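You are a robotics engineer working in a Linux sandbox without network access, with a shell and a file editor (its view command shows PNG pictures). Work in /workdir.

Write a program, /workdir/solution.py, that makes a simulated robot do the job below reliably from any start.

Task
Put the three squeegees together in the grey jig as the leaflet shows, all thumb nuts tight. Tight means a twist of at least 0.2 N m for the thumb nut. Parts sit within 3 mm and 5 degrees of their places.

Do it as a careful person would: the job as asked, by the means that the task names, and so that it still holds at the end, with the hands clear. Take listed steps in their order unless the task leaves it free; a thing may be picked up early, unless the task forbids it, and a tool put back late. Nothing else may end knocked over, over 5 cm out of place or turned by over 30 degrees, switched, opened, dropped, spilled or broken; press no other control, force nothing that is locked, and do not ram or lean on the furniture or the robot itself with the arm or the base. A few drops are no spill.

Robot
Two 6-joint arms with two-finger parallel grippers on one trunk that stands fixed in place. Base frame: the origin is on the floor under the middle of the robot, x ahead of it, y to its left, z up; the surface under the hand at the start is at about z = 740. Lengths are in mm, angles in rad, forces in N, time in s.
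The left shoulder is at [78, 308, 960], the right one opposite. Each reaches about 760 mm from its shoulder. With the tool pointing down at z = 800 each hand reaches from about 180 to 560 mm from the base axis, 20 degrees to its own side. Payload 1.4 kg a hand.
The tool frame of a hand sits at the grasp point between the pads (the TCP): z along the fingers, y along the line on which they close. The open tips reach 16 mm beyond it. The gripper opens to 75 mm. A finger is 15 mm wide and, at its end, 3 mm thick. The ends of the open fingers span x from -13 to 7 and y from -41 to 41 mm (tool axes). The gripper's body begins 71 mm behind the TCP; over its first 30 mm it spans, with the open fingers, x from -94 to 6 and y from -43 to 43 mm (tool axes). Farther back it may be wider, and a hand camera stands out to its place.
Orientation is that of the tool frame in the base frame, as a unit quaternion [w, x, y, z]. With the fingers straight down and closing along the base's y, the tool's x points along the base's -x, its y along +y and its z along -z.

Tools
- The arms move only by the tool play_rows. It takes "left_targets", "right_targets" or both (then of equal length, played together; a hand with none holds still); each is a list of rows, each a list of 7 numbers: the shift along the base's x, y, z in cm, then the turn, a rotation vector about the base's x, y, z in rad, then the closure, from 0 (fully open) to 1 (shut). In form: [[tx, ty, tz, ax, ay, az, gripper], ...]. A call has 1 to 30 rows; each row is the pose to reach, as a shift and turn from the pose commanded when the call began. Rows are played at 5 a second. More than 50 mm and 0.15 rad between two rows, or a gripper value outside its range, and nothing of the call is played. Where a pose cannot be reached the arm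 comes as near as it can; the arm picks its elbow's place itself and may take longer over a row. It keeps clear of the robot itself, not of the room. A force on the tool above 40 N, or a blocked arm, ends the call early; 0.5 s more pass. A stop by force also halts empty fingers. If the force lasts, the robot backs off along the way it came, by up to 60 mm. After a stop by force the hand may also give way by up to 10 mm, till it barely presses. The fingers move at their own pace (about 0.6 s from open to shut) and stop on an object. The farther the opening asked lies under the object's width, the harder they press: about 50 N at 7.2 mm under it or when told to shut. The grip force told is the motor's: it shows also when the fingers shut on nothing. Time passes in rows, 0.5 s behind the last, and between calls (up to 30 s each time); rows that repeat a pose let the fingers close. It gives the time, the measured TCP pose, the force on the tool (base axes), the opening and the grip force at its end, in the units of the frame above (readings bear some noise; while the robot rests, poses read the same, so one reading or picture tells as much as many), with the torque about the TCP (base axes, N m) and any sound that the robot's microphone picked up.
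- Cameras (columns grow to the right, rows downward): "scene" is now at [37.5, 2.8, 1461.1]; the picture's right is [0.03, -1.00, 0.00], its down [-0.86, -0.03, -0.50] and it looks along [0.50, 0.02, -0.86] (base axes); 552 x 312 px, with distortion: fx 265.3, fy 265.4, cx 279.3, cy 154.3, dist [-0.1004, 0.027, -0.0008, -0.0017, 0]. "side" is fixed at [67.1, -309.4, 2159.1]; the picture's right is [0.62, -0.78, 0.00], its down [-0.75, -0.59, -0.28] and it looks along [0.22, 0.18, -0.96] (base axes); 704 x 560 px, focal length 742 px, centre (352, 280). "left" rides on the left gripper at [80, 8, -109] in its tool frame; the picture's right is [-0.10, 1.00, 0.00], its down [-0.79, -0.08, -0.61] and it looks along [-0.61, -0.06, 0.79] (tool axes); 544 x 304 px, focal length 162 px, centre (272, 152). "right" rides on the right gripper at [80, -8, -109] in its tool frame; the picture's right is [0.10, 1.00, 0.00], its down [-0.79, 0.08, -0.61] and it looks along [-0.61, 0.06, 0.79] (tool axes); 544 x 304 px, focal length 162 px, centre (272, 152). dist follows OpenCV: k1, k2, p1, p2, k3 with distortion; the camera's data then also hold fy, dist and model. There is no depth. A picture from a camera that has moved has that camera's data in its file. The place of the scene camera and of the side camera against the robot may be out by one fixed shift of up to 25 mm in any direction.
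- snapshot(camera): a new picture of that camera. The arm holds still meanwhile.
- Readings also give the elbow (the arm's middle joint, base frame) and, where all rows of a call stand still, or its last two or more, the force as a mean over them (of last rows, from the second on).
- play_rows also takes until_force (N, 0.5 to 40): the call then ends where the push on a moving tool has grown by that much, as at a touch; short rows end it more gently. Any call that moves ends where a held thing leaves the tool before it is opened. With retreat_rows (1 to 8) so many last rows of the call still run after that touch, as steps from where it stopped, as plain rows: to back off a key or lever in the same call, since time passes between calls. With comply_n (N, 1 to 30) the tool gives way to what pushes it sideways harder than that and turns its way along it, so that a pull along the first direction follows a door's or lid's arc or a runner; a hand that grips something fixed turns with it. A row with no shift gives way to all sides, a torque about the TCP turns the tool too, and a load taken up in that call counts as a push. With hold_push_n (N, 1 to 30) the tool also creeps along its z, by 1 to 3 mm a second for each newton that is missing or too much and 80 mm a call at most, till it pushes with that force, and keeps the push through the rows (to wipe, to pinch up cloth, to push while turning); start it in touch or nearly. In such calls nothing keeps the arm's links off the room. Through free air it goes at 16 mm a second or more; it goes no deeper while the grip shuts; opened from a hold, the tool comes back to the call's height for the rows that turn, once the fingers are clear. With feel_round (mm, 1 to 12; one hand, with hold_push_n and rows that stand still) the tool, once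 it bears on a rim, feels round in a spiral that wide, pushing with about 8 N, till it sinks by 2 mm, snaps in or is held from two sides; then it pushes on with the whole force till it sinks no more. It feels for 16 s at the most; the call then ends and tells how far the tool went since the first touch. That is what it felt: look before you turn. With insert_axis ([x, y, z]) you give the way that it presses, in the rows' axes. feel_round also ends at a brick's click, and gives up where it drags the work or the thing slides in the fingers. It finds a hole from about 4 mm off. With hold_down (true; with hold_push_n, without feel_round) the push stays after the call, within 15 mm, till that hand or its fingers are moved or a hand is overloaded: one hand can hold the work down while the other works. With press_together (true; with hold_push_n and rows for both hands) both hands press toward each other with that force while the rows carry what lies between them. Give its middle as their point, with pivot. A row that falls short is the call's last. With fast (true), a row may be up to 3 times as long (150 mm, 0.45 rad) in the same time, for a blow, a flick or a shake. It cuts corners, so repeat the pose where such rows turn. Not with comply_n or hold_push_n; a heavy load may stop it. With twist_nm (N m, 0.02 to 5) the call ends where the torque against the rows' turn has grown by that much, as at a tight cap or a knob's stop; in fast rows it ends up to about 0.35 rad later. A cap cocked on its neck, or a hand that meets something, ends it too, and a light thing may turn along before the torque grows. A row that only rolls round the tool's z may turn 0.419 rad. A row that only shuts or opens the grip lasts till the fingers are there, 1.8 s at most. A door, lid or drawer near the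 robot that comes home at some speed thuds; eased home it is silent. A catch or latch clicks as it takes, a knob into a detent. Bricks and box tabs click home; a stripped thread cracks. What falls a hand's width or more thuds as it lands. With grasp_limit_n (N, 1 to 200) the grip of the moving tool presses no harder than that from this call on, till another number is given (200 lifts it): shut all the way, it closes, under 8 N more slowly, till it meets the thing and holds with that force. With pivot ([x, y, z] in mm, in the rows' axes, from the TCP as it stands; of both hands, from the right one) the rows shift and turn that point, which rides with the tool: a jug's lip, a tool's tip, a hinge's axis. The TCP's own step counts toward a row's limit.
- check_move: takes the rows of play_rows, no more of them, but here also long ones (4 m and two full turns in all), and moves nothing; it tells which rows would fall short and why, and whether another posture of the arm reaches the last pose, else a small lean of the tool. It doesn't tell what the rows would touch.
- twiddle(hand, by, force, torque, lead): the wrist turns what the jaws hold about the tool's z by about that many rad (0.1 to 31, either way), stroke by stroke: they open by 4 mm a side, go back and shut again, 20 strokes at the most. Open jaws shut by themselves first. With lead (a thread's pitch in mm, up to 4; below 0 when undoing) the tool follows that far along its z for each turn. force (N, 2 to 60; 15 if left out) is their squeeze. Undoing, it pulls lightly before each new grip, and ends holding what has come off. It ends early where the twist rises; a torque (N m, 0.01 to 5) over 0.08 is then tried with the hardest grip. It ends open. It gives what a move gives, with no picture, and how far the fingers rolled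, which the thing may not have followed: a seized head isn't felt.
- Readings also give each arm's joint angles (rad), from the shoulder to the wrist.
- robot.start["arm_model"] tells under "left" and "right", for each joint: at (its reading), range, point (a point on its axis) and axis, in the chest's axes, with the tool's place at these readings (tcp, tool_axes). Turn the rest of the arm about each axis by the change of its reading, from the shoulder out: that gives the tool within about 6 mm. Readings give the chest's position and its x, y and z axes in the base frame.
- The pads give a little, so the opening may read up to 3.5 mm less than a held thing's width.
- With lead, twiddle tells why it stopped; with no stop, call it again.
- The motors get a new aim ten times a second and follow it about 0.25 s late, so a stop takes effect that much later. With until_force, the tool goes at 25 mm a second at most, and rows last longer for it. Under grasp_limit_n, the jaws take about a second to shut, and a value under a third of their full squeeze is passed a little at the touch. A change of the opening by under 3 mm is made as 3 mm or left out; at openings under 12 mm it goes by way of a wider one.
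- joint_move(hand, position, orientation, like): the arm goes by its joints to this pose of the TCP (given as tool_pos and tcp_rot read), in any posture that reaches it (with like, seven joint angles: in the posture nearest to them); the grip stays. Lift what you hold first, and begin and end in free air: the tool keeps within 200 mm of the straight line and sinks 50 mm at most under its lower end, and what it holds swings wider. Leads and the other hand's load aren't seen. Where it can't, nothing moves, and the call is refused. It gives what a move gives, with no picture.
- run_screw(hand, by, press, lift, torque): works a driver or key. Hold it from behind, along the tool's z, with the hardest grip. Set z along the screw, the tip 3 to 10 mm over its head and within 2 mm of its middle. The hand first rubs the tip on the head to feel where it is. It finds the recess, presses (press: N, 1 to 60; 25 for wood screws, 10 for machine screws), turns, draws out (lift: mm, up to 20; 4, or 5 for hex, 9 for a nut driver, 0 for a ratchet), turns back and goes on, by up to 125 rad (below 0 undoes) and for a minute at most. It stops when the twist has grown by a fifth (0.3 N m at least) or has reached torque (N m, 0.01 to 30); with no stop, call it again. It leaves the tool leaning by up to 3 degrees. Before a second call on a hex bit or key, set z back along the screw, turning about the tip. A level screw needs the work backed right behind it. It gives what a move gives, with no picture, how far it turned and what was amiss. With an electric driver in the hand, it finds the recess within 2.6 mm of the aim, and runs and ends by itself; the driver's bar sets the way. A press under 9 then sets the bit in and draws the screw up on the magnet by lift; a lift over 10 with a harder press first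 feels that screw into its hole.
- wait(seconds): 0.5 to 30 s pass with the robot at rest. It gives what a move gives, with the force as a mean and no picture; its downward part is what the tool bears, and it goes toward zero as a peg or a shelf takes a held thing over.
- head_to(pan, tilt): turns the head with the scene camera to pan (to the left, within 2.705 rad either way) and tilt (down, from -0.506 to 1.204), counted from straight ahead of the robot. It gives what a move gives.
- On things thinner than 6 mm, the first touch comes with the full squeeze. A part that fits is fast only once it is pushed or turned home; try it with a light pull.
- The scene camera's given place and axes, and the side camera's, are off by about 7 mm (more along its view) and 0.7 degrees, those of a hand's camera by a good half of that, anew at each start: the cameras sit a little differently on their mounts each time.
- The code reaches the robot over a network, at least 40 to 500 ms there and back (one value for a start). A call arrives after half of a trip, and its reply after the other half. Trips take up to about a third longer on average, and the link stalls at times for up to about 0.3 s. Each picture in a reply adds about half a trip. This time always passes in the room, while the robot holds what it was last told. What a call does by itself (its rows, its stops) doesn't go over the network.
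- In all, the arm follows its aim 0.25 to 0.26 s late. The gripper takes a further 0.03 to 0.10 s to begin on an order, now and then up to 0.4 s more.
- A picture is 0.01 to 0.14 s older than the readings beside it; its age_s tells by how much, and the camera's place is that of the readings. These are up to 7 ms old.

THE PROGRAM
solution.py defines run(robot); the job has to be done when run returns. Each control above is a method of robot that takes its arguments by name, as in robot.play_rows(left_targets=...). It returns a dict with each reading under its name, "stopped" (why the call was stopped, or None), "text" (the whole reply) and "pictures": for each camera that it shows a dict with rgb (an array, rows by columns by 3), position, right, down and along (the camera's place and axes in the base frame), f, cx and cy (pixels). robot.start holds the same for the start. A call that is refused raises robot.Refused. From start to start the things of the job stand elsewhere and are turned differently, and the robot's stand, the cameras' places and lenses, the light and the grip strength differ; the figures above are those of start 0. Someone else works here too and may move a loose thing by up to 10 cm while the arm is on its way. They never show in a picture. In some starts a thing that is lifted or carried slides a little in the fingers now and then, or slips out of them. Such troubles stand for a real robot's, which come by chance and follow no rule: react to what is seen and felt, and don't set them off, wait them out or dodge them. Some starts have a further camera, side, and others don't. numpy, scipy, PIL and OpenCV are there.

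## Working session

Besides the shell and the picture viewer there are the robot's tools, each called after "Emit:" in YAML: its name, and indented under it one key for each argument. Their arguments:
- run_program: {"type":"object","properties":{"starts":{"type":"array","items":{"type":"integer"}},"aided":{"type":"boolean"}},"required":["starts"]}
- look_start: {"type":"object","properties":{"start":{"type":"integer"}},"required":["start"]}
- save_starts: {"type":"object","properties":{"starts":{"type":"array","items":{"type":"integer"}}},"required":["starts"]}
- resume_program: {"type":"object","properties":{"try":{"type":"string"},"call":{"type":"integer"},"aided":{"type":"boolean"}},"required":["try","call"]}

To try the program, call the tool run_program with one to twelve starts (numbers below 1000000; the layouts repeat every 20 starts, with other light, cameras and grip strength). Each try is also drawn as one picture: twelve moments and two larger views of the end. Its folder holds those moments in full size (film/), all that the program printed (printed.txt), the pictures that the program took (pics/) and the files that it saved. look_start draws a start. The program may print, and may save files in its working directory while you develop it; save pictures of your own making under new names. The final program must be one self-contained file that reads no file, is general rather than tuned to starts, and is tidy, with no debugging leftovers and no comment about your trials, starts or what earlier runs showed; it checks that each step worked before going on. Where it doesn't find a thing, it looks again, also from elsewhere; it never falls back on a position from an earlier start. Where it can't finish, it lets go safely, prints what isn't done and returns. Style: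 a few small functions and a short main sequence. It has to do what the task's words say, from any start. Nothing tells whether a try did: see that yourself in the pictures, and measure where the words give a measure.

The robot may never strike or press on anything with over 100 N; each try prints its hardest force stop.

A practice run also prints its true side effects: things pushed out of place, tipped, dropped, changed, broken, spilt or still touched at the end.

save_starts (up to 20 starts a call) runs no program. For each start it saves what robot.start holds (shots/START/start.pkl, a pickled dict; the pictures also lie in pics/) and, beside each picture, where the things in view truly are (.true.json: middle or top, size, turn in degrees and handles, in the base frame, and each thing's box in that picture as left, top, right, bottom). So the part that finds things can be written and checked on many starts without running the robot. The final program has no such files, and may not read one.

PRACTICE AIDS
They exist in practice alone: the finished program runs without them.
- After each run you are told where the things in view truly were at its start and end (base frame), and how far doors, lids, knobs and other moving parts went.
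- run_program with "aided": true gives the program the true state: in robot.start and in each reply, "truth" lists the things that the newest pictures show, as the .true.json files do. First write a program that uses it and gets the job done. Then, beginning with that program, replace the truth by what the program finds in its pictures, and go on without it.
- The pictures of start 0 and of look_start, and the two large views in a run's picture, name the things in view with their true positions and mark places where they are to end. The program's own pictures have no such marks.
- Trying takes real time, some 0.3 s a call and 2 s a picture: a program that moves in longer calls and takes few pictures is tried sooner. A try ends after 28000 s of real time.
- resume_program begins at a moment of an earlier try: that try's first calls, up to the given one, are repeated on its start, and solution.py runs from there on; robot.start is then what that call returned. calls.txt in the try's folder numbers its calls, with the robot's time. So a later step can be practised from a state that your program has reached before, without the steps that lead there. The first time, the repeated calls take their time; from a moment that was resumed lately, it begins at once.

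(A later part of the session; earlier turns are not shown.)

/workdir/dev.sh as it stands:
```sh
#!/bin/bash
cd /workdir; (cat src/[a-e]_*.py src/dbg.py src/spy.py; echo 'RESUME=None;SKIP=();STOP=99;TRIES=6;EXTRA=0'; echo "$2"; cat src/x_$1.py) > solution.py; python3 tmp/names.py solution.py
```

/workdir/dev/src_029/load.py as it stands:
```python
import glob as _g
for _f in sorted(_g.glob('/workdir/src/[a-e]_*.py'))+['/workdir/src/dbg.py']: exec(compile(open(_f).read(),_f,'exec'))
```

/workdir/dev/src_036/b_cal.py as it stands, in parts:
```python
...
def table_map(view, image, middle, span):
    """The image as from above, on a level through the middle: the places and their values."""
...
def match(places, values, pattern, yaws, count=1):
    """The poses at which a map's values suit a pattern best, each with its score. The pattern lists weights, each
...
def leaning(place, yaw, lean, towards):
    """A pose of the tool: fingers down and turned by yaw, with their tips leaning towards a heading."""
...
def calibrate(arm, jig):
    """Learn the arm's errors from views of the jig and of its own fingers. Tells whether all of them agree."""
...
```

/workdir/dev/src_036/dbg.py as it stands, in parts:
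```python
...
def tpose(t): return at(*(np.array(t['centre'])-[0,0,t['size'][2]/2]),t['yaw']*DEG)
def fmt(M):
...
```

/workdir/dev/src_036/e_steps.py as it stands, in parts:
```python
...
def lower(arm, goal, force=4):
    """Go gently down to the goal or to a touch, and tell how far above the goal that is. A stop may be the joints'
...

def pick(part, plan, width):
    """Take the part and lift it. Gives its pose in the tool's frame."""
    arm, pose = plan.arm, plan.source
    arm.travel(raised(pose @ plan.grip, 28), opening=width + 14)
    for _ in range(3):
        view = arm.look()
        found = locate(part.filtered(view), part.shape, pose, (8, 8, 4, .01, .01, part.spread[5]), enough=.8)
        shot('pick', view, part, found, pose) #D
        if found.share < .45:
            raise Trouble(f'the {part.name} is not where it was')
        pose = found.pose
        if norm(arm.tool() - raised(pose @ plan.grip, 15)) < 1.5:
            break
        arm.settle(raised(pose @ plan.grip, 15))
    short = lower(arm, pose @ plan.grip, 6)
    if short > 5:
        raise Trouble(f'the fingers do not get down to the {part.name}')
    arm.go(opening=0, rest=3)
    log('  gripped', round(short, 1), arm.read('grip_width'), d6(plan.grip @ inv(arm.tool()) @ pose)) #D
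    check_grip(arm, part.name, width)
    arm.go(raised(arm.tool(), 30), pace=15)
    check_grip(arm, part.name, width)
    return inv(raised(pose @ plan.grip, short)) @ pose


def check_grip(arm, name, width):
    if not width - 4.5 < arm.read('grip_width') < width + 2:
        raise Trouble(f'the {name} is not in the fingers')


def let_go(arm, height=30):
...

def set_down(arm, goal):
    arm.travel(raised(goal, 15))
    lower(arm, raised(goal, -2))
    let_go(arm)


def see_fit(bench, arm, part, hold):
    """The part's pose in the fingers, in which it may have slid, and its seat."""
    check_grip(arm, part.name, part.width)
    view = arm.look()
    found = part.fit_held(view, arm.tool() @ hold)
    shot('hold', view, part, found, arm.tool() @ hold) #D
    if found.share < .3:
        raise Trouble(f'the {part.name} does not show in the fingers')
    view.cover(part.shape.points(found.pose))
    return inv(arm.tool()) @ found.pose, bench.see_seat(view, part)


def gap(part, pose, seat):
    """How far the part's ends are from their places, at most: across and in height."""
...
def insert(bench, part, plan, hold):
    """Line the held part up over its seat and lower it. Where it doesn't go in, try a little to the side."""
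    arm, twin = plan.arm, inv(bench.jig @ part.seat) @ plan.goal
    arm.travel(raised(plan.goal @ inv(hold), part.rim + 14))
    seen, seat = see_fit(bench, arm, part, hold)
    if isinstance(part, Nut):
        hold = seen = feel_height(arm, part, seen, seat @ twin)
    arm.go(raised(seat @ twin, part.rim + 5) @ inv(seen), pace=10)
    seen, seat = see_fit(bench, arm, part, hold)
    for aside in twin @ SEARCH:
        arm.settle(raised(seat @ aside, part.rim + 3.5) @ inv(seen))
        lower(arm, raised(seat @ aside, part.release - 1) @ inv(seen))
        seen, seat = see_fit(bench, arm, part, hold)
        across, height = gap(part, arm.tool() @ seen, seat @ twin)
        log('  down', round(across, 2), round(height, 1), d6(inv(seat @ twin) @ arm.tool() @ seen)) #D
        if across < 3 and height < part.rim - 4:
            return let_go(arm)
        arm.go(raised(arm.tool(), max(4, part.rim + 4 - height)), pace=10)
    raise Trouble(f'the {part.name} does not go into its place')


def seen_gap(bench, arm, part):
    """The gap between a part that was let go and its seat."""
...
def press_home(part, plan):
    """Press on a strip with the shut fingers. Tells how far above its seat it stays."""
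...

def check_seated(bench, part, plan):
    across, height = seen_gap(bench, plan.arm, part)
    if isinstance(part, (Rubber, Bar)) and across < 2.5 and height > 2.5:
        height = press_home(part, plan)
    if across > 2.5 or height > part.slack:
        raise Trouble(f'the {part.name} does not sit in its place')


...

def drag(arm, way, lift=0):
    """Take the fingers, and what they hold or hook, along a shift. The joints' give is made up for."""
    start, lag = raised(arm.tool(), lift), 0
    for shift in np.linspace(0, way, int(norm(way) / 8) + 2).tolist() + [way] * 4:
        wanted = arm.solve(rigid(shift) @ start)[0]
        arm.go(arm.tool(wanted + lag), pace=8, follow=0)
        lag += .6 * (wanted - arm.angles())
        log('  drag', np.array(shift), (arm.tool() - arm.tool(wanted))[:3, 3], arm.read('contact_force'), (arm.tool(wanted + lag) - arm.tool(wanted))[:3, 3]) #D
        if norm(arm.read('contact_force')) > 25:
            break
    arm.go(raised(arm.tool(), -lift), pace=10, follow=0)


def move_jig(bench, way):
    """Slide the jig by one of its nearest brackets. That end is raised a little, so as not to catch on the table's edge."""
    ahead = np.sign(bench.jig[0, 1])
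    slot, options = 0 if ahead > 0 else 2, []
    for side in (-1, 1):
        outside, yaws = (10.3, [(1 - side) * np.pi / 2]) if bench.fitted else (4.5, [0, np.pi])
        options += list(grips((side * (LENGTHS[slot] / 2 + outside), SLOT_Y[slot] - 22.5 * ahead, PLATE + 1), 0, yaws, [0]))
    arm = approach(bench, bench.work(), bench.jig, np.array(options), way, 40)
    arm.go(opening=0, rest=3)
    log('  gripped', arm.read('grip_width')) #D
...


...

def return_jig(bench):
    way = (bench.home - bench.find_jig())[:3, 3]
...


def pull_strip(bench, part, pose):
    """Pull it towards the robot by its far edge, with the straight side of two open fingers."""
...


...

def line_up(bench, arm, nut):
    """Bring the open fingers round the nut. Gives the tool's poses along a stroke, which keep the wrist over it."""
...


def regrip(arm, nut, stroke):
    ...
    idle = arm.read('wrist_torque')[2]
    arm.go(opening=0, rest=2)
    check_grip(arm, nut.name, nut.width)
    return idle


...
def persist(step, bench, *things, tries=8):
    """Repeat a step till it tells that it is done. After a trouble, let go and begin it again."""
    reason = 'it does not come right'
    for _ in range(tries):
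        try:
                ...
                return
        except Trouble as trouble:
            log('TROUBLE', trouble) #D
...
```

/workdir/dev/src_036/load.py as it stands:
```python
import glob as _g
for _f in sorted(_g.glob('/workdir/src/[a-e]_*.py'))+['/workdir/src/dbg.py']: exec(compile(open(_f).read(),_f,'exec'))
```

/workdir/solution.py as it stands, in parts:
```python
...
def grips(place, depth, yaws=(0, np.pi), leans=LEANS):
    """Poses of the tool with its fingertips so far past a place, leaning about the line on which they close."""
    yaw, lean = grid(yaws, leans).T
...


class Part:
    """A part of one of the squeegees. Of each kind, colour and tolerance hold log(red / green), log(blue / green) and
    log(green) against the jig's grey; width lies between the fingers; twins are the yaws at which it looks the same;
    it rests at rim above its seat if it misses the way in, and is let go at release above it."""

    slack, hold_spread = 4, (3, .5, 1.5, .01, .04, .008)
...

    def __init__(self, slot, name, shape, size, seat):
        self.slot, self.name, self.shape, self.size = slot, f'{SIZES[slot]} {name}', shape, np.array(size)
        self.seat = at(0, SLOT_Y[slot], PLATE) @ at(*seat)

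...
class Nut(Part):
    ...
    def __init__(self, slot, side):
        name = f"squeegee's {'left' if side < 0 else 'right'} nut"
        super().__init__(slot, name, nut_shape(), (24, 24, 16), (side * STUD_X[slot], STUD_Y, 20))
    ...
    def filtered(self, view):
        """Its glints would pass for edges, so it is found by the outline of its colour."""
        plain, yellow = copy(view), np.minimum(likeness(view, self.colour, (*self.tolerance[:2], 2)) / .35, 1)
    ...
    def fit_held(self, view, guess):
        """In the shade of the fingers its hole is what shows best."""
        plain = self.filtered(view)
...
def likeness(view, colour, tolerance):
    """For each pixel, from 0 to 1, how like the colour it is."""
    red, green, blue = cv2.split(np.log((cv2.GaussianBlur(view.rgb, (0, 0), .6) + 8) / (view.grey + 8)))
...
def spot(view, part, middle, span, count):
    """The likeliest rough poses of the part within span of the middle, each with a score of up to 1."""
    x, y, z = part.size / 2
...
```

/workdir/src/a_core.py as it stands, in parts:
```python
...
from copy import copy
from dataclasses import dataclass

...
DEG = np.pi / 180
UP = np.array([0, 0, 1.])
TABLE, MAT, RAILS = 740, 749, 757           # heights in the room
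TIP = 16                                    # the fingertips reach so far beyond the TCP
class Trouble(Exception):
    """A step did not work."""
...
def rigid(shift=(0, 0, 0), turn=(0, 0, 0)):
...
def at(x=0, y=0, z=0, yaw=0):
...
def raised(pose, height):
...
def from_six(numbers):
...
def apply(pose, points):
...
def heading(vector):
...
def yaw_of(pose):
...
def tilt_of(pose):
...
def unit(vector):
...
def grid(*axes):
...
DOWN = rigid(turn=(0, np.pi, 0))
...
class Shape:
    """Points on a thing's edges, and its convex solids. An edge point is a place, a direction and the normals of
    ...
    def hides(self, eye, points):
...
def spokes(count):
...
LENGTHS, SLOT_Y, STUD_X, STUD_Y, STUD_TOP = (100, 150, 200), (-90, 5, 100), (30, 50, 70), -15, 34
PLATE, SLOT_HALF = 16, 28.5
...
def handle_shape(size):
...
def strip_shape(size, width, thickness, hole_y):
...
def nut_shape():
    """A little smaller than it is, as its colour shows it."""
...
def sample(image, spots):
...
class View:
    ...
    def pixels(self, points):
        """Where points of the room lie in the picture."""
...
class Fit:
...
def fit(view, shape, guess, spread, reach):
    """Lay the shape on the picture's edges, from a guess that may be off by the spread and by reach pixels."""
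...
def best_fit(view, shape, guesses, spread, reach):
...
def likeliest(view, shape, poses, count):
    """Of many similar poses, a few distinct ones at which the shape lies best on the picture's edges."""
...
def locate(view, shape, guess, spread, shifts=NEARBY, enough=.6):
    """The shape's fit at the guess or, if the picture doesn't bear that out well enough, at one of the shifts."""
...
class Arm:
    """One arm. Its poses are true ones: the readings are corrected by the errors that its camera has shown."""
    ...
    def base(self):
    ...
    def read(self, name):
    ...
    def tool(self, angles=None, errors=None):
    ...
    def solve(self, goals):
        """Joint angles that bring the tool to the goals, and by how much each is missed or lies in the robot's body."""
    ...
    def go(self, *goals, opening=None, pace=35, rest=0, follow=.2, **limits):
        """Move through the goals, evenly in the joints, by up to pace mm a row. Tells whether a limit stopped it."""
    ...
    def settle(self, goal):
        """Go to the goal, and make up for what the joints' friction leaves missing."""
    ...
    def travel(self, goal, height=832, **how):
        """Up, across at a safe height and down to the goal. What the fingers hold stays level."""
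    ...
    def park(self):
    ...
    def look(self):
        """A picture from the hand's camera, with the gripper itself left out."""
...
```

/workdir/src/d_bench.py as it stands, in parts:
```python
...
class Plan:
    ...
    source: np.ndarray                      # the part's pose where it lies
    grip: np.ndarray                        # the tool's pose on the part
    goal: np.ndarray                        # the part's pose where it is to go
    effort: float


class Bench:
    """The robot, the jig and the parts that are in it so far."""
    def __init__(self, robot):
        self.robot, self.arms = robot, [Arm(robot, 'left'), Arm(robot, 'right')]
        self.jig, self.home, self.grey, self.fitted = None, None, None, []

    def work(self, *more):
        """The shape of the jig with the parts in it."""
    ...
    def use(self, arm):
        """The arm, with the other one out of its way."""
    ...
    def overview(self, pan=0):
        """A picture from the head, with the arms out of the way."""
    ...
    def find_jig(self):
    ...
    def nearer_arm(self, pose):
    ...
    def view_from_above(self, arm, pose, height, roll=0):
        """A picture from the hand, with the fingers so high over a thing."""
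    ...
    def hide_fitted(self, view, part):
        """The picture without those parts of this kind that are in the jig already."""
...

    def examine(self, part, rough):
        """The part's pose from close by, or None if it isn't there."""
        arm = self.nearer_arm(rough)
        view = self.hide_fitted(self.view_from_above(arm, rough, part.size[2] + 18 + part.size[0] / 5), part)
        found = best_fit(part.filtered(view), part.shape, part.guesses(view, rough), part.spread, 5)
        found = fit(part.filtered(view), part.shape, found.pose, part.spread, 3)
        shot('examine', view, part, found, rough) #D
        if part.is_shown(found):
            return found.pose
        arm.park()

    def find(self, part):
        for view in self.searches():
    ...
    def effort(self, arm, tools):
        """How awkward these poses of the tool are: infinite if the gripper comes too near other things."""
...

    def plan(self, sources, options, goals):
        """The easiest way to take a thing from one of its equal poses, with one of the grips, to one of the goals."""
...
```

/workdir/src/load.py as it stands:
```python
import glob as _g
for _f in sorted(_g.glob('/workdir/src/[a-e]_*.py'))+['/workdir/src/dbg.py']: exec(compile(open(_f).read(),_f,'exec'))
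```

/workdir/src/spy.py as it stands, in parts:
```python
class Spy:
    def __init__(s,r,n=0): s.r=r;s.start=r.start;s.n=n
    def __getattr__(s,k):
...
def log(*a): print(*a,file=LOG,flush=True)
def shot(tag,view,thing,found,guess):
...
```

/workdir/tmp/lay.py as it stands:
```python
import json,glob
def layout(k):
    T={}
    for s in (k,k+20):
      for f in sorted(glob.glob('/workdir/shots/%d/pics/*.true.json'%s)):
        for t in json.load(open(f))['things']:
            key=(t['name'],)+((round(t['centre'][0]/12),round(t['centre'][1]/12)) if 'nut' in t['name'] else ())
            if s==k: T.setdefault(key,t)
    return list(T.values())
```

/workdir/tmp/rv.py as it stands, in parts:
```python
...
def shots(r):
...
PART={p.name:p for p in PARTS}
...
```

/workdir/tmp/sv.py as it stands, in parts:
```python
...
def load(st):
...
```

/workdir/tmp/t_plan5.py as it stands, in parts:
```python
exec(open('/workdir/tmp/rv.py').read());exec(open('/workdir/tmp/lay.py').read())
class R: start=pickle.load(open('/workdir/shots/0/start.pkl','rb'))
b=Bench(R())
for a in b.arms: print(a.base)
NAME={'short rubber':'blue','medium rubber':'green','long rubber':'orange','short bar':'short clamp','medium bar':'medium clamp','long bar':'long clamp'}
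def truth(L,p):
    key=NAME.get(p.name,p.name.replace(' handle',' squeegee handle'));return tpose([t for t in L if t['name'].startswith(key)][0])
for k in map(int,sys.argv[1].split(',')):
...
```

```bash
cd /workdir && cat > tmp/t_seated.py <<'E'
exec(open('/workdir/tmp/rv.py').read())
rows={}
for d in sorted(sum((glob.glob('/workdir/runs/%s*'%r) for r in sys.argv[1:]),[])):
    try: S=pickle.load(open(d+'/shots.pkl','rb'))
    except Exception: continue
    for s in S:
        if s['tag']=='seated':
            p=PART[s['name']];ends=np.outer((-1,1),[max(p.size[0]/2-20,0),0,0]);m=apply(s['pose'],ends)-apply(s['guess'],ends)
            rows.setdefault(type(p).__name__,[]).append((norm(m[:,:2],axis=1).max(),m[:,2].max(),s['share'],int(d.split('start')[1]),s['call']))
for k,v in rows.items():
    v=np.array(v);print(k,len(v),'across',np.percentile(v[:,0],[50,90,100]),'height',np.percentile(v[:,1],[0,10,50,90,100]),'share',np.percentile(v[:,2],[0,10,50]))
    print('   ',[tuple(np.round(r,1).tolist()) for r in v if r[0]>2 or r[1]>(5.5 if k!='Handle' else 3) or r[2]<.5][:14])
E
python3 tmp/t_seated.py 036 035 034; grep -h pressed runs/036*/log.txt | awk '{printf "%s ",$2}'; python3 tmp/rep.py 036 | cut -c1-150
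```

```text
Handle 39 across [0.16 0.32 0.48] height [-0.04  0.15  0.36  0.66  4.36] share [0.72 0.77 0.84]
    [(0.4, 4.4, 0.8, 204.0, 240.0)]
Rubber 29 across [0.97 1.23 1.25] height [ 1.06  2.01  3.85  6.18 10.41] share [0.66 0.7  0.8 ]
    [(1.0, 10.4, 0.8, 200.0, 387.0), (1.0, 6.2, 0.7, 201.0, 288.0), (1.3, 6.3, 0.7, 206.0, 264.0), (0.8, 6.3, 0.8, 209.0, 311.0)]
Bar 24 across [0.5  1.3  2.59] height [-1.33 -0.93 -0.21  3.23 27.21] share [0.59 0.68 0.82]
    [(1.6, 27.2, 0.6, 208.0, 446.0), (2.6, 3.6, 0.7, 209.0, 450.0)]
Nut 53 across [0.31 0.56 0.79] height [-0.57 -0.16  4.07  6.17  7.3 ] share [0.53 0.64 0.77]
    [(0.5, 5.7, 0.9, 200.0, 640.0), (0.2, 5.5, 0.7, 200.0, 773.0), (0.4, 6.0, 0.8, 200.0, 913.0), (0.3, 6.8, 0.8, 200.0, 1027.0), (0.0, 6.1, 0.7, 203.0, 535.0), (0.5, 5.6, 0.9, 203.0, 648.0), (0.2, 6.2, 0.8, 203.0, 797.0), (0.3, 5.6, 0.7, 203.0, 909.0), (0.3, 5.8, 0.8, 204.0, 753.0), (0.2, 6.5, 0.7, 204.0, 899.0), (0.2, 5.7, 0.7, 206.0, 599.0), (0.4, 6.4, 0.8, 207.0, 984.0), (0.5, 6.0, 0.7, 207.0, 1101.0), (0.3, 6.3, 0.8, 207.0, 1242.0)]
-1.5 0.9 -0.5 0.1 5.6 0.5 2.3 3.6 -1.3 -0.9 3.2 0.5 -1.8 -0.9 2.5 1.0 1.0 -1.4 -1.2 2.3 0.8 -0.0 1.1 0.8 0.3 2.5 -1.5 -1.0 036_start200 steps 35 stopovers 4 pulls 3 hops 0 last: return_jig
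    [165 place long handle] STOP 172 stopped in row 4 (left hand): the arm was blocked; the commanded p
    [165 place long handle] stopped in row 4 (left hand): the arm was blocked; the commanded pose is now the measured one
    [165 place long handle] STOP 192 stopped in row 1 (left hand): the held thing left the tool; the co
    [165 place long handle] stopped in row 1 (left hand): the held thing left the tool; the commanded pose is now the measured one
    [165 place long handle] STOP 214 stopped in row 3 (left hand): the held thing left the tool; the co
    [165 place long handle] stopped in row 3 (left hand): the held thing left the tool; the commanded pose is now the measured one
    [165 place long handle] STOP 222 stopped in row 3 (left hand): the arm was blocked; the commanded p
    [165 place long handle] stopped in row 3 (left hand): the arm was blocked; the commanded pose is now the measured one
    [858 place medium right nut] STOP 874 stopped in row 5 (left hand): the held thing left the tool; the co
    [858 place medium right nut] stopped in row 5 (left hand): the held thing left the tool; the commanded pose is now the measured one
036_start201 steps 16 stopovers 1 pulls 2 hops 0 last: place long rubber
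    [293 place long rubber] the long rubber does not sit in its place
    [293 place long rubber] the fingers do not get down to the long rubber
036_start202 steps 30 stopovers 10 pulls 1 hops 0 last: place medium right nut
    [321 place short bar] STOP 339 stopped in row 7 (left hand): the held thing left the tool; the co
    [321 place short bar] stopped in row 7 (left hand): the held thing left the tool; the commanded pose is now the measured one
    [436 place short left nut] a place is out of the left arm's reach
    [835 place medium right nut] a place is out of the left arm's reach
    [835 place medium right nut] the medium squeegee's right nut is not where it was
    [835 place medium right nut] the fingers do not get down to the medium squeegee's right nut
036_start203 steps 33 stopovers 9 pulls 2 hops 0 last: place long left nut
    [73 fetch_jig] STOP 103 stopped in row 2 (right hand): the held thing left the tool; the c
    [73 fetch_jig] stopped in row 2 (right hand): the held thing left the tool; the commanded pose is now the measured one
    [649 tighten short right nut] a place is out of the left arm's reach
    [988 place long left nut] the long squeegee's left nut is not where it was
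    [988 place long left nut] the fingers do not get down to the long squeegee's left nut
    [988 place long left nut] TEXT  right hand : row  (row : the arm would meet the other arm; short by  
036_start204 steps 35 stopovers 10 pulls 4 hops 0 last: place medium right nut
    [73 fetch_jig] STOP 99 stopped in row 2 (left hand): the held thing left the tool; the com
    [73 fetch_jig] stopped in row 2 (left hand): the held thing left the tool; the commanded pose is now the measured one
    [185 place long handle] the long handle does not sit in its place
    [457 place medium bar] STOP 472 stopped in row 3 (right hand): the held thing left the tool; the c
    [457 place medium bar] stopped in row 3 (right hand): the held thing left the tool; the commanded pose is now the measured one
    [639 place short right nut] STOP 654 stopped in row 9 (left hand): the held thing left the tool; the co
    [639 place short right nut] stopped in row 9 (left hand): the held thing left the tool; the commanded pose is now the measured one
    [981 place medium right nut] STOP 993 stopped in row 1 (left hand): the force on the tool passed its lim
    [981 place medium right nut] stopped in row 1 (left hand): the force on the tool passed its limit at 42 N (the readings are from after the stop); 
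    [981 place medium right nut] the fingers do not get down to the medium squeegee's right nut
    [981 place medium right nut] STOP 1028 stopped in row 1 (left hand): the force on the tool passed its li
    [981 place medium right nut] stopped in row 1 (left hand): the force on the tool passed its limit at 46 N (the readings are from after the stop); 
    [981 place medium right nut] the fingers do not get down to the medium squeegee's right nut
    [981 place medium right nut] the medium squeegee's right nut is not in the fingers
    [981 place medium right nut] the fingers do not get down to the medium squeegee's right nut
036_start205 steps 14 stopovers 1 pulls 5 hops 0 last: place short rubber
    [221 place short rubber] TEXT  heard: thud
    [221 place short rubber] a place is out of the right arm's reach
    [221 place short rubber] the fingers do not get down to the short rubber
036_start206 steps 25 stopovers 1 pulls 2 hops 0 last: tighten short right nut
    [106 place short handle] STOP 121 stopped in row 14 (left hand): the held thing left the tool; the c
    [106 place short handle] stopped in row 14 (left hand): the held thing left the tool; the commanded pose is now the measured one
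    [600 tighten short right nut] a place is out of the right arm's reach
036_start207 steps 36 stopovers 3 pulls 5 hops 0 last: return_jig
    [72 fetch_jig] a place is out of the right arm's reach
    [559 tighten short left nut] a place is out of the left arm's reach
    [927 place medium right nut] the medium squeegee's right nut does not show in the fingers
036_start208 steps 30 stopovers 7 pulls 2 hops 0 last: place medium right nut
    [452 place short left nut] the short squeegee's left nut does not show in the fingers
    [601 place short right nut] the short squeegee's right nut is not where it was
    [656 tighten short right nut] a place is out of the right arm's reach
    [860 place medium right nut] the medium squeegee's right nut is not where it was
    [860 place medium right nut] the fingers do not get down to the medium squeegee's right nut
    [860 place medium right nut] the medium squeegee's right nut does not show in the fingers
    [860 place medium right nut] the medium squeegee's right nut is not where it was
036_start209 steps 20 stopovers 0 pulls 1 hops 0 last: place long bar
    [101 place short handle] STOP 115 stopped in row 13 (left hand): the held thing left the tool; the c
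    [101 place short handle] stopped in row 13 (left hand): the held thing left the tool; the commanded pose is now the measured one
    [376 place medium bar] STOP 392 stopped in row 5 (right hand): the held thing left the tool; the c
    [376 place medium bar] stopped in row 5 (right hand): the held thing left the tool; the commanded pose is now the measured one
    [422 place long bar] the long bar does not sit in its place
    [422 place long bar] the long bar is not where it was
    [422 place long bar] the fingers do not get down to the long bar
036_start210 steps 19 stopovers 2 pulls 3 hops 0 last: place long rubber
    [73 fetch_jig] STOP 96 stopped in row 2 (left hand): the held thing left the tool; the com
    [73 fetch_jig] stopped in row 2 (left hand): the held thing left the tool; the commanded pose is now the measured one
    [357 place long rubber] a thing lies out of reach
036_start211 steps 13 stopovers 0 pulls 1 hops 0 last: place long handle
    [196 place long handle] the long handle lies out of reach
```

```bash
cd /workdir && ls tmp/*.png | head -50; ls dev
```

```text
tmp/m.png
tmp/m0.png
tmp/m1.png
tmp/z1.png
tmp/z2.png
__pycache__
aid.py
ba.py
cal.py
core.py
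dbg.py
src_029
src_036
t1.py
vis_compat.py
```

```bash
cd /workdir && python3 - <<'E'
import cv2,glob
im=cv2.imread('shots/0/pics/000_scene.png')[0:100,220:375]
cv2.imwrite('tmp/m.png',cv2.resize(im,None,fx=6,fy=6,interpolation=cv2.INTER_LANCZOS4))
E
```

```text
(no output)
```

View /workdir/tmp/m.png

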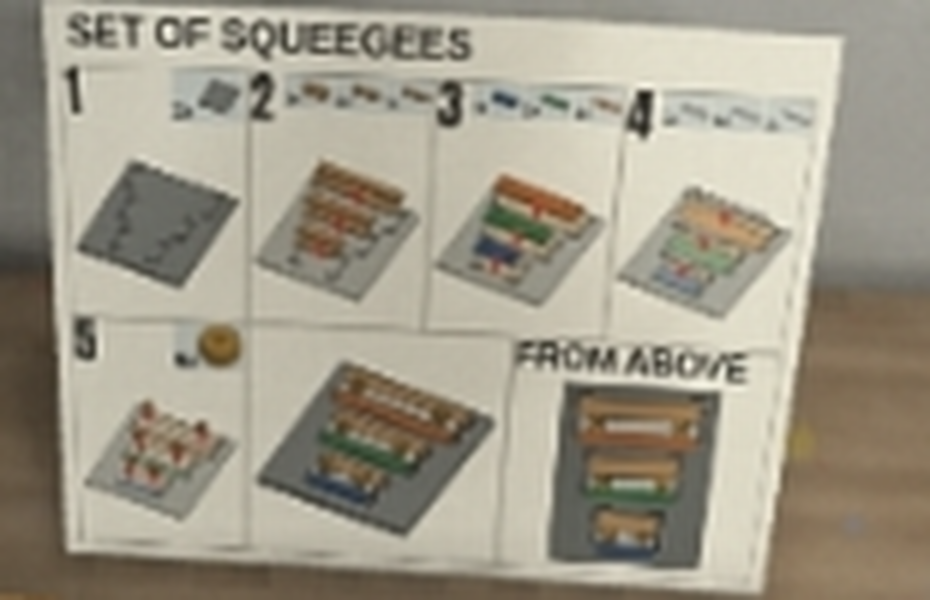

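```bash
cd /workdir && cp -r src dev/src_038 && cat > src/c_parts.py <<'E'


# ---------------------------------------------------------------- the parts

SIZES = ('short', 'medium', 'long')
LEANS = np.arange(-35, 36, 5) * DEG
ALL_ROUND = np.arange(0, 360, 20) * DEG


def grips(place, depth, yaws=(0, np.pi), leans=LEANS):
    """Poses of the tool with its fingertips so far past a place, leaning about the line on which they close."""
    yaw, lean = grid(yaws, leans).T
    return at(*place, yaw) @ DOWN @ rigid(turn=np.outer(lean, [0, -1, 0])) @ at(2, 0, depth - TIP)


def tipped(yaws, tilts):
    yaw, tilt = grid(yaws, tilts).T
    return at(yaw=yaw) @ rigid(turn=np.outer(tilt, [0, 1, 0]))


class Thing:
    """Something that the fingers go to: they line up so far above it, by pictures in which it may stray so much."""

    hover, stray = 22, (10, 10, 6, .02, .02, .1)

    def __init__(self, name, shape):
        self.name, self.shape = name, shape

    def filtered(self, view):
        return view


class Part(Thing):
    """A part of one of the squeegees. Of each kind, colour and tolerance hold log(red / green), log(blue / green) and
    log(green) against the jig's grey; it is taken at its neck, with width between the fingers; twins are the turns
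    at which it looks the same; it rests at rim above its seat if it misses the way in, is let go at release above
    it, and then seems to be no more than slack above it."""

    hover, stray, view_rolls, twins = 15, (8, 8, 4, .01, .01, .3), (0,), at(yaw=[0])
    hold_spread = (3, .5, 1.5, .01, .04, .008)
    slides = from_six(grid(np.arange(-24, 25, 1.5), [0], (-6, -3, 0, 3), [0], np.arange(-12, 13, 2) * DEG, [0]))
    nearby = at(*grid(np.arange(-24, 25, 3), np.arange(-24, 25, 2), (-8, 0, 8, 16, 24), np.arange(-6, 7, 2) * DEG).T)

    def __init__(self, slot, name, shape, size, seat):
        super().__init__(f'{SIZES[slot]} {name}', shape)
        self.slot, self.size, self.seat = slot, np.array(size), at(0, SLOT_Y[slot], PLATE) @ at(*seat)

    def measure(self, views, rough):
        """Its pose near the rough one, or None unless both its ends show, which tells it from a longer or shorter part."""
        view, = views
        guesses = [pose for yaw in (0, np.pi) for pose in likeliest(view, self.shape, rough @ at(yaw=yaw) @ self.nearby, 3)]
        found = fit(view, self.shape, best_fit(view, self.shape, guesses, self.spread, 5).pose, self.spread, 3)
        shot('examine', view, self, found, rough) #D
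        ends = (found.met[side * found.points[:, 0] > self.size[0] / 2 - 25] for side in (-1, 1))
        if found.share > .5 and all(met.sum() > .48 * len(met) for met in ends):
            return found.pose if tilt_of(found.pose) > 3 * DEG else at(*found.pose[:3, 3], yaw_of(found.pose))

    def fit_held(self, view, guess):
        return locate(view, self.shape, guess, self.hold_spread, self.slides, .8)


class Handle(Part):
    colour, tolerance, spread = (.25, -.39, -.3), (.08, .09, .7), (20, 20, 8, .06, .08, .3)
    neck, width, rim, release, slack = (0, 13, 16.5), 30, 8, 0, 3.5
    grips = grips(neck, 6.5)

    def __init__(self, slot):
        super().__init__(slot, 'handle', handle_shape(slot), (LENGTHS[slot], 56, 20), (0, 0, 0))


class Strip(Part):
    spread, neck, slack = (20, 20, 8, .02, .04, .3), (0, 0, 3), 8
    grips = grips(neck, 4)


class Rubber(Strip):
    tolerance, width, rim, release = (.13, .2, .5), 42, 26, 13.5

    def __init__(self, slot):
        super().__init__(slot, 'rubber', strip_shape(slot, 42, 7, 9), (LENGTHS[slot], 42, 7), (0, STUD_Y - 9, 8))
        self.colour = ((-.42, .4, -.3), (-.6, -.43, 0), (.45, -.85, -.1))[slot]


class Bar(Strip):
    colour, tolerance, twins = (0, 0, .25), (.1, .1, .17), at(yaw=[0, np.pi])
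    width, rim, release = 22, 19, 6.5

    def __init__(self, slot):
        super().__init__(slot, 'bar', strip_shape(slot, 22, 5, 0), (LENGTHS[slot], 22, 5), (0, STUD_Y, 15))


class Nut(Part):
    colour, tolerance, twins = (.24, -.9, -.4), (.13, .2, .75), at(yaw=ALL_ROUND)
    neck, width, rim, release, slack = (0, 0, 11), 26, 14, 4, 9.5
    grips = grips(neck, 7, [0])
    stray, view_rolls, hold_spread = (8, 8, 4, .01, .01, .01), (-55 * DEG, 55 * DEG), (3, .5, .01, .001, .001, .001)
    turns = np.r_[[np.eye(4)], tipped(np.arange(0, 360, 10) * DEG, np.arange(10, 181, 10) * DEG)]

    def __init__(self, slot, side):
        name = f"squeegee's {'left' if side < 0 else 'right'} nut"
        super().__init__(slot, name, nut_shape(), (24, 24, 16), (side * STUD_X[slot], STUD_Y, 20))

    def measure(self, views, rough):
        """It may lie in any way, so it is tried at all turns, and placed where the rays from the views meet."""
        middle = next((pose for pose, _ in spot(views[0], self, rough[:3, 3], (30, 30), 1)), rough)[:3, 3] + 8 * UP
        for turns in (self.turns[::37], self.turns):
            scores, rays = map(np.array, zip(*(sight_nut(view, middle, turns) for view in views)))
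            scores[:, 0] += 5.5                                 # in doubt it is upright
            best = scores.sum(0).argmax()
            across = np.eye(3) - rays[:, best, None] * rays[:, best, :, None]
            middle = np.linalg.solve(across.sum(0), sum(plane @ view.pose[:3, 3] for plane, view in zip(across, views)))
        for view in views: shot('examine', view, self, Fit(rigid(middle) @ turns[best] @ at(z=-8), 0, 0, np.arange(1000) < scores[views.index(view), best]), rough) #D
        if scores[:, best].min() > 70:
            return rigid(middle) @ turns[best] @ at(z=-8)

    def filtered(self, view):
        """Its glints would pass for edges, so it is found by the outline of its colour."""
        plain = copy(view)
        plain.light = np.dstack([.2 + .3 * cv2.GaussianBlur(brass(view, .35), (0, 0), .6)] * 2)
        plain.rgb = 255 * plain.light
        return plain

    def fit_held(self, view, guess):
        """In the shade of the fingers its hole is what shows best."""
        plain = self.filtered(view)
        rough = best_fit(plain, self.shape, guess @ at(np.arange(-8, 9, 4)), self.hold_spread, 4)
        return best_fit(plain, Shape().hole(UP * 16, 2.6), [rough.pose, guess], self.hold_spread, 2.5)


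PARTS = [kind(slot) for kind in (Handle, Rubber, Bar) for slot in range(3)]
PARTS += [Nut(slot, side) for slot in range(3) for side in (-1, 1)]
RING = spokes(24)


def likeness(view, colour, tolerance):
    """For each pixel, from 0 to 1, how like the colour it is."""
    red, green, blue = cv2.split(np.log((cv2.GaussianBlur(view.rgb, (0, 0), .6) + 8) / (view.grey + 8)))
    miss = (np.dstack([red - green, np.maximum(blue - green, -.9), np.minimum(green, .25)]) - colour) / tolerance
    return np.exp(-.5 * np.square(miss).sum(2)).astype(np.float32)


def brass(view, enough):
    """For each pixel, from 0 to 1, how like a nut's colour it is, in light or shade."""
    return np.minimum(likeness(view, Nut.colour, (*Nut.tolerance[:2], 2)) / enough, 1)


def nut_stencil(turn):
    """The outline and the hole of a nut that is turned so, seen along z, in cells of half a millimetre."""
    hub, head, hole = [(7.5, -8), (7.5, -1.5)], [(12.3, -3), (12.3, 7), (11.3, 8)], [(3, 8 * np.sign(turn[2, 2]))]
    layers = np.zeros((2, 65, 65), np.uint8)
    for layer, rings in ((0, hub), (0, head), (1, hole)):
        points = np.concatenate([radius * RING + UP * z for radius, z in rings]) @ turn.T
        cv2.fillConvexPoly(layers[layer], cv2.convexHull(np.int32(512 + 32 * points[:, 1::-1])), 255, cv2.LINE_AA, 4)
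    return np.dstack(layers / np.float32(255))


def sight_nut(view, middle, turns):
    """For each turn of a nut near the middle: how well it suits the picture at best, and on which ray it is then."""
    back, steps = unit(view.pose[:3, 3] - middle), np.linspace(-32, 32, 129)
    side = unit(np.cross(back, view.pose[:3, 1]))
    axes = np.array([side, np.cross(back, side), back])
    spots = view.pixels(middle + grid(steps, steps, [0]).reshape(129, 129, 3) @ axes)
    body = cv2.morphologyEx(sample(brass(view, .45) * view.free, spots), cv2.MORPH_CLOSE, np.ones((11, 11)))
    dark = cv2.morphologyEx(np.log(sample(view.rgb[..., 0], spots) + 10), cv2.MORPH_BLACKHAT, np.ones((15, 15)))
    layers = np.float32(np.dstack([body - .5, 6 * (np.minimum(dark, .7) - .25) * body]) / 4)
    stencils = (nut_stencil(axes @ turn[:3, :3]) for turn in turns)
    scores, cells = zip(*(cv2.minMaxLoc(cv2.matchTemplate(layers, stencil, cv2.TM_CCORR))[1::2] for stencil in stencils))
    return scores, unit(middle + (np.array(cells)[:, ::-1] / 2 - 16) @ axes[:2] - view.pose[:3, 3])


def spot(view, part, middle, span, count):
    """The likeliest rough poses of the part within span of the middle, each with a score of up to 1."""
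    x, y, z = part.size / 2
    places, values = table_map(view, likeness(view, part.colour, part.tolerance) * view.free, middle + UP * z, span)
    values = cv2.morphologyEx(np.minimum(1.4 * values, 1), cv2.MORPH_CLOSE, np.ones((5, 5)))
    pattern = [(.5, [(0, 0, x, y)]), (.5, [(end * (x - 7), 0, 5, y) for end in (-1, 1)]),
               (-.5, [(end * (x + 8), 0, 6, y) for end in (-1, 1)]),
               (-.5, [(0, side * (y + 7), x, 5) for side in (-1, 1)])]
    matches = match(places, values, pattern, np.arange(0, 180 if x > y else 1, 3) * DEG, count)
    return [(pose @ at(z=-z), score) for pose, score in matches if score > .25]


def free_places(view, part, yaw):
    """Poses on the two mats at which the part would have the most room."""
    mat = np.float32(likeness(view, (-.05, -.09, -.38), (.04, .06, .35)) > .2)
    room = mat - 8 * np.float32(likeness(view, Nut.colour, Nut.tolerance) > .3)
    pattern = [(1, [(0, 0, *np.maximum(part.size[:2] / 2 + 10, 42))])]
    maps = (table_map(view, room, (390, y, MAT), (150, 200)) for y in (330, -330))
    poses, scores = map(np.array, zip(*(found for pair in maps for found in match(*pair, pattern, [yaw], 6))))
    return poses[scores > scores.max() - .04]
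E
python3 - <<'E'
import re
p='/workdir/src/d_bench.py';s=open(p).read()
s=s.replace('''    effort: float

''','''    width: float                            # what will lie between the fingers
    effort: float

''').replace('''    grip: np.ndarray                        # the tool's pose on the part
    goal''','''    grip: np.ndarray                        # the tool's pose on the part
    goal''')
s=s.replace('''self.jig, self.home, self.grey, self.fitted = None, None, None, []''','''self.jig, self.home, self.grey, self.fitted, self.tried = None, None, None, [], []''')
a=s.index('    def examine(');b=s.index('    def find(')
s=s[:a]+'''    def examine(self, part, rough):
        """The part's pose from close by, or None if it isn't there."""
        arm, height = self.nearer_arm(rough), max(45, part.size[2] + 18 + part.size[0] / 5)
        views = [self.hide_fitted(self.view_from_above(arm, rough, height, roll), part) for roll in part.view_rolls]
        pose = part.measure(views, rough)
        if pose is None:
            arm.park()
        return pose

'''+s[b:]
a=s.index('    def plan(')
s=s[:a]+'''    def hindrance(self, tools, width):
        """What speaks against these grips: the open fingers would come down on the work, or they were tried before."""
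        sides = np.r_[grid((-6, 6), (7, 11), [13]), grid((-18, 6), (7, 12), [0]), grid([-30], (7, 15), [-20])]
        points = apply(inv(self.jig) @ tools, np.r_[sides, sides * [1, -1, 1]] + np.repeat([[0, .5, 0], [0, -.5, 0]], 10, 0) * width)
        blocked = self.work().hides(1e4 * UP, points.reshape(-1, 3)).reshape(points.shape[:-1])
        again = sum(np.exp(-norm((tools - tool) * [40, 40, 40, 1], axis=(-2, -1)) / 20) for tool in self.tried)
        return blocked.sum(-1) + again

    def plan(self, sources, options, goals, width):
        """The easiest way to take a thing from one of its equal poses, with one of the grips, to one of the goals."""
        plans, hindrance = [], self.hindrance(sources[:, None] @ options, width)
        for arm in self.arms:
            here = self.effort(arm, sources[:, None] @ options) + hindrance
            usable = np.isfinite(here).any(0)
            there = self.effort(arm, goals[:, None] @ options[usable])
            for grip, start, end in zip(options[usable], here.T[usable], there.T):
                plans.append(Plan(arm, sources[start.argmin()], grip, goals[end.argmin()], width, start.min() + end.min()))
        return min((plan for plan in plans if plan.effort < np.inf), key=lambda plan: plan.effort, default=None)
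'''
open(p,'w').write(s)
E
grep -n "class Plan" -A9 src/d_bench.py
```

```text
11:class Plan:
12-    arm: Arm
13-    source: np.ndarray                      # the part's pose where it lies
14-    grip: np.ndarray                        # the tool's pose on the part
15-    goal: np.ndarray                        # the part's pose where it is to go
16-    width: float                            # what will lie between the fingers
17-    effort: float
18-
19-
20-class Bench:
```

```bash
cd /workdir && python3 - <<'E'
p='/workdir/src/e_steps.py';s=open(p).read()
def between(a,b): return s[s.index(a):s.index(b)]
s=s.replace(between('def pick(','def check_grip('),'''def approach(bench, thing, plan):
    """Bring the fingers down to their pose on a thing, looking at it on the way. Gives its pose in the tool's frame."""
    arm, pose = bench.use(plan.arm), plan.source
    log(' plan', thing.name, arm.side, plan.width, fmt(plan.source @ plan.grip @ DOWN), fmt(plan.goal), fmt(plan.goal @ plan.grip @ DOWN), round(plan.effort, 2)) #D
    bench.tried.append(pose @ plan.grip)
    arm.travel(raised(pose @ plan.grip, 2 * thing.hover), opening=plan.width and plan.width + 14)
    for _ in range(3):
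        view = arm.look()
        found = locate(thing.filtered(view), thing.shape, pose, thing.stray, enough=.8)
        shot('pick', view, thing, found, pose) #D
        if found.share < .45:
            raise Trouble(f'the {thing.name} is not where it was')
        pose = found.pose
        if norm(arm.tool() - raised(pose @ plan.grip, thing.hover)) < 1.5:
            break
        arm.settle(raised(pose @ plan.grip, thing.hover))
    short = lower(arm, pose @ plan.grip, 6)
    if short > 5:
        raise Trouble(f'the fingers do not get down to the {thing.name}')
    return inv(raised(pose @ plan.grip, short)) @ pose


def grasp(arm, name, width):
    arm.go(opening=0, rest=3)
    log('  gripped', arm.read('grip_width')) #D
    check_grip(arm, name, width)


''')
s=s.replace(between('def set_down(','def see_fit('),'''def set_down(bench, part, plan, hold):
    plan.arm.travel(raised(plan.goal @ inv(hold), 15))
    lower(plan.arm, raised(plan.goal @ inv(hold), -2))
    let_go(plan.arm)


def carry(bench, part, plan, deliver):
    """Take the part and deliver it. If that fails with the part in the fingers, it goes back to where it was."""
    hold = approach(bench, part, plan)
    grasp(plan.arm, part.name, plan.width)
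    try:
        plan.arm.go(raised(plan.arm.tool(), 30), pace=15)
        check_grip(plan.arm, part.name, plan.width)
        deliver(bench, part, plan, hold)
    except Trouble:
        if plan.arm.closure == 1 and plan.arm.read('grip_width') > 3:
            set_down(bench, part, replace(plan, goal=plan.source), hold)
        raise


''')
s=s.replace('''            return let_go(arm)
''','''            if isinstance(part, Strip):
                arm.go(raised(arm.tool(), 3.5))                 # off the handle, which an opening finger would shift
            return let_go(arm)
''')
s=s.replace(between('def check_seated(','def drag('),'''def is_seated(bench, part, plan):
    bench.use(plan.arm).travel(raised(plan.goal @ plan.grip, part.release + 30), opening=plan.width + 14)
    across, height = seen_gap(bench, plan.arm, part)
    if isinstance(part, Strip) and across < 2.8 and height > 7:
        height = press_home(part, plan)
    return across < 2.8 and height < part.slack


# ---------------------------------------------------------------- bringing things within reach

def plan_drag(bench, thing, pose, options, way, width):
    plan = bench.plan(pose[None], np.array(options), rigid([way]) @ pose, width)
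    if plan is None:
        raise Trouble(f'the {thing.name} lies out of reach')
    return plan


''')
s=s.replace(between('    arm = approach(bench, bench.work()','def return_jig('),'''    jig = Thing('jig', bench.work())
    plan = plan_drag(bench, jig, bench.jig, options, way, 28)
    approach(bench, jig, plan)
    grasp(plan.arm, jig.name, plan.width)
    drag(plan.arm, way, 6)
    let_go(plan.arm, 50)


def fetch_jig(bench):
    """The far seats are beyond the hands' reach, so the jig is brought nearer."""
    jig = bench.find_jig()
    bench.home = jig if bench.home is None else bench.home
    farthest = max((jig @ part.seat)[0, 3] for part in PARTS if isinstance(part, Strip))
    beyond = farthest - np.mean([arm.base[0] for arm in bench.arms]) - 398
    if beyond > 10:
        move_jig(bench, np.array([-beyond, 0, 0]))
    return beyond <= 10


''')
s=s.replace(between('def pull_strip(','def line_up('),'''def pull(bench, part, pose):
    """Pull the part towards the robot, with the shut fingers behind its neck."""
    neck = apply(pose, part.neck)
    offset = neck[:2] - bench.nearer_arm(pose).base
    if norm(offset) < 485:
        raise Trouble(f'the {part.name} cannot be taken where it lies')
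    frame = at(*neck, heading(offset if isinstance(part, Nut) else pose[:2, 1] * (pose[:2, 1] @ offset)))
    way, tip = -min(norm(offset) - 460, 80) * frame[:3, 0], (part.width / 2 + 16, 0, -3)
    hooks = [frame @ leaning(tip, *turn, 0) @ at(z=-TIP) for turn in grid((-90, 90), np.arange(0, 41, 5)) * DEG]
    plan = plan_drag(bench, part, pose, inv(pose) @ hooks, way, 0)
    approach(bench, part, plan)
    drag(plan.arm, way)
    plan.arm.go(raised(plan.arm.tool(), 35), pace=15)


def plan_seating(bench, part, pose):
    return bench.plan(pose @ part.twins, part.grips, bench.jig @ part.seat @ part.twins, part.width)


def good_stands(bench, part, pose):
    """A few poses from which the part could be seated: on a mat or, for a strip, turned round where it is."""
    places = pose[None] if isinstance(part, Strip) else free_places(bench.overview(), part, yaw_of(bench.jig))
    stands = places if isinstance(part, Nut) else np.r_[places, places @ at(yaw=np.pi)]
    plans = filter(None, (plan_seating(bench, part, stand) for stand in stands))
    plans = sorted(plans, key=lambda plan: plan.effort + norm(plan.source - pose) / 300)
    return np.array([plan.source for plan in plans[:3]]).reshape(-1, 4, 4)


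def stopovers(bench, part, pose):
    """Plans that take the part to a good stand: a handle also by a stud, a nut as upright as may be."""
    stands = good_stands(bench, part, pose)
    if isinstance(part, Nut):
        level = heading(pose[2]) + np.array([-15, 0, 15, 165, 180, 195]) * DEG
        sources = pose @ (at(yaw=level) if tilt_of(pose) % np.pi > 5 * DEG else part.twins)
        options = grips(part.neck, 8, [0], np.arange(-180, 180, 5) * DEG)
        for tilt in np.array([0, 10, 20, 30, 50, 90, 105]) * DEG:
            goals = (stands[:1] @ tipped(ALL_ROUND, (-tilt, tilt))[:, None]).reshape(-1, 4, 4)
            yield bench.plan(sources, options, raised(goals, MAT - part.shape.points(goals)[..., 2].min(-1)), part.width)
    else:
        yield bench.plan(pose[None], part.grips, stands, part.width)
    if isinstance(part, Handle):
        studs = [grips((side * STUD_X[part.slot], STUD_Y, 24), 7, (-np.pi / 2, np.pi / 2)) for side in (-1, 1)]
        yield bench.plan(pose[None], np.concatenate(studs), stands, 6)


def rearrange(bench, part, pose):
    """Make a part that can't go straight to its seat easier to take."""
    plan = next(filter(None, stopovers(bench, part, pose)), None)
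    if plan:
        carry(bench, part, plan, set_down)
    else:
        pull(bench, part, pose)


# ---------------------------------------------------------------- the steps

TIGHT = .35                                 # N m: well over the 0.2 that is asked, as the wrist's reading is coarse


def prepare_arm(bench, arm):
    jig = bench.find_jig()
    return calibrate(arm, jig) and norm(bench.find_jig() - jig) < 6


def place(bench, part):
    if not fetch_jig(bench):
        return False
    pose = bench.find(part)
    toppled = isinstance(part, Nut) and tilt_of(pose) > 5 * DEG
    plan = None if toppled else plan_seating(bench, part, pose)
    if plan is None:
        rearrange(bench, part, pose)
        return False
    fell_in = min(gap(part, pose, seat)[0] for seat in bench.jig @ part.seat @ part.twins) < 6
    if not (fell_in and is_seated(bench, part, plan)):
        carry(bench, part, plan, insert)
        if not is_seated(bench, part, plan):
            raise Trouble(f'the {part.name} does not sit in its place')
    bench.fitted.append(part)
    return True


''')
s=s.replace('''    arm.go(opening=0, rest=2)
    check_grip(arm, nut.name, nut.width)
    return idle''','''    grasp(arm, nut.name, nut.width)
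    return idle''')
s=s.replace('''    reason = 'it does not come right'
''','''    reason, bench.tried = 'it does not come right', []
''').replace('except Trouble as trouble:','except (Trouble, bench.robot.Refused) as trouble:').replace('tries=8','tries=10')
open(p,'w').write(s)
p='/workdir/src/a_core.py';s=open(p).read()
s=s.replace('from dataclasses import dataclass','from dataclasses import dataclass, replace')
open(p,'w').write(s)
p='/workdir/src/d_bench.py';s=open(p).read()
s=s.replace('''        plans, hindrance = [], self.hindrance(sources[:, None] @ options, width)
        for arm in self.arms:''','''        plans, hindrance = [], self.hindrance(sources[:, None] @ options, width)
        for arm in self.arms if len(goals) else ():''')
open(p,'w').write(s)
p='/workdir/src/spy.py';s=open(p).read()
s=s.replace("s.r=r;s.start=r.start;s.n=n","s.r=r;s.start=r.start;s.n=n;s.Refused=getattr(r,'Refused',KeyError)")
open(p,'w').write(s)
E
sed -i 's/TRIES=6/TRIES=10/' dev.sh; ./dev.sh dev; cat src/load.py
cat > tmp/t_sim.py <<'E'
# offline walk through the decisions on all layouts
exec(open('/workdir/tmp/rv.py').read());exec(open('/workdir/tmp/lay.py').read())
NAME={'short rubber':'blue','medium rubber':'green','long rubber':'orange','short bar':'short clamp','medium bar':'medium clamp','long bar':'long clamp'}
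def truth(L,p):
    key=NAME.get(p.name,p.name.replace(' handle',' squeegee handle'));t=[t for t in L if t['name'].startswith(key)][0];P=tpose(t);P[2,3]=MAT if 'handle' in key else RAILS;return P
class R: start=pickle.load(open('/workdir/shots/0/start.pkl','rb'))
ST={}
def approach(bench,thing,plan): ST['plan']=plan
def drag(arm,way,lift=0): ST['pose']=rigid(way*(1-6/norm(way)))@ST['pose'];ST['what']='pull%d/l%d'%(norm(way),tilt_of(ST['plan'].source@ST['plan'].grip@DOWN)/DEG+.5)
def carry(bench,part,plan,deliver): ST['pose']=plan.goal;ST['what']='stop%d(%.1f)'%(plan.width,plan.effort)
def free_places(view,part,yaw): return at(*grid(ST['J'][0,3]+np.array([-110,-70,-30]),[ST['J'][1,3]+295]).T,MAT,yaw)
Arm.go=lambda *a,**k:None
for k in map(int,sys.argv[1:] or range(20)):
    b=Bench(R());b.overview=lambda:None;L=layout(k);J=ST['J']=tpose([t for t in L if 'jig' in t['name']][0]);t0=time.time()
    far=max((J@p.seat)[0,3] for p in PARTS if isinstance(p,Strip));b.jig=at(min(0,466-far))@J;out=[]
    for p in PARTS[:9]:
        ST['pose']=truth(L,p);res=[]
        try:
          for _ in range(6):
            pl=plan_seating(b,p,ST['pose'])
            if pl: res.append('%.1f%s'%(pl.effort,pl.arm.side[0]));break
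            rearrange(b,p,ST['pose']);res.append(ST['what'])
        except Trouble as e: res.append('FAIL '+str(e))
        if len(res)>1 or not pl or pl.effort>1.4: out.append(p.name[0]+p.name.split()[1][0]+':'+'>'.join(res))
        b.fitted.append(p)
    print(k,int(b.jig[0,3]),*out,'%.0fs'%(time.time()-t0))
E
python3 tmp/t_sim.py
```

```text
names ok
import glob as _g
for _f in sorted(_g.glob('/workdir/src/[a-e]_*.py'))+['/workdir/src/dbg.py']: exec(compile(open(_f).read(),_f,'exec'))
0 381 lh:stop6(0.7)>1.8l lr:pull80/l25>0.3r 1s
1 381 lh:stop6(0.2)>0.5l lr:pull72/l15>0.9r 1s
2 381 lh:1.5l lr:1.7r sb:FAIL the short bar cannot be taken where it lies 1s
3 381 lh:stop6(1.6)>0.3l lr:pull80/l25>1.7r lb:1.7r 1s
4 381 lh:stop6(1.1)>0.3l lr:pull80/l25>1.8r lb:1.8r 1s
5 352 lh:stop6(1.1)>0.1l sr:stop42(0.4)>2.3r mr:pull55/l15>0.8r lr:pull80/l25>0.3r 1s
6 381 lh:stop6(0.2)>1.0l lr:pull65/l15>0.3r 1s
7 381 mh:stop30(1.3)>0.2l lh:stop6(1.5)>1.0l lr:pull80/l25>0.4r 1s
8 381 lh:stop6(0.2)>1.8l lr:pull80/l15>0.3r 1s
9 381 0s
10 381 lh:stop6(1.1)>0.5l mr:pull71/l15>0.1r lr:pull80/l30>pull64/l15>0.9r 1s
11 381 lh:pull80/l35>stop6(1.1)>0.1l lr:pull80/l25>1.7r lb:1.7r 1s
12 381 lh:pull80/l25>0.5l lr:pull80/l20>1.7r lb:1.8r 1s
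13 381 sh:stop30(0.2)>0.2l lh:stop6(0.8)>1.0l lr:pull80/l25>0.3r 1s
14 381 lh:stop6(1.1)>1.0l lr:pull80/l25>0.4r 1s
15 381 lh:stop6(0.7)>1.0l lr:pull80/l25>0.3r 1s
16 381 lh:stop6(1.1)>1.8l lr:pull80/l25>0.3r 1s
17 381 lh:stop6(1.5)>1.0l mr:pull62/l15>0.2r lr:pull80/l30>pull56/l10>0.4r 1s
18 381 lh:pull80/l20>1.9l lr:pull65/l15>0.2r 1s
19 381 lh:stop6(0.2)>1.8l lr:pull77/l15>0.3r 1s
```

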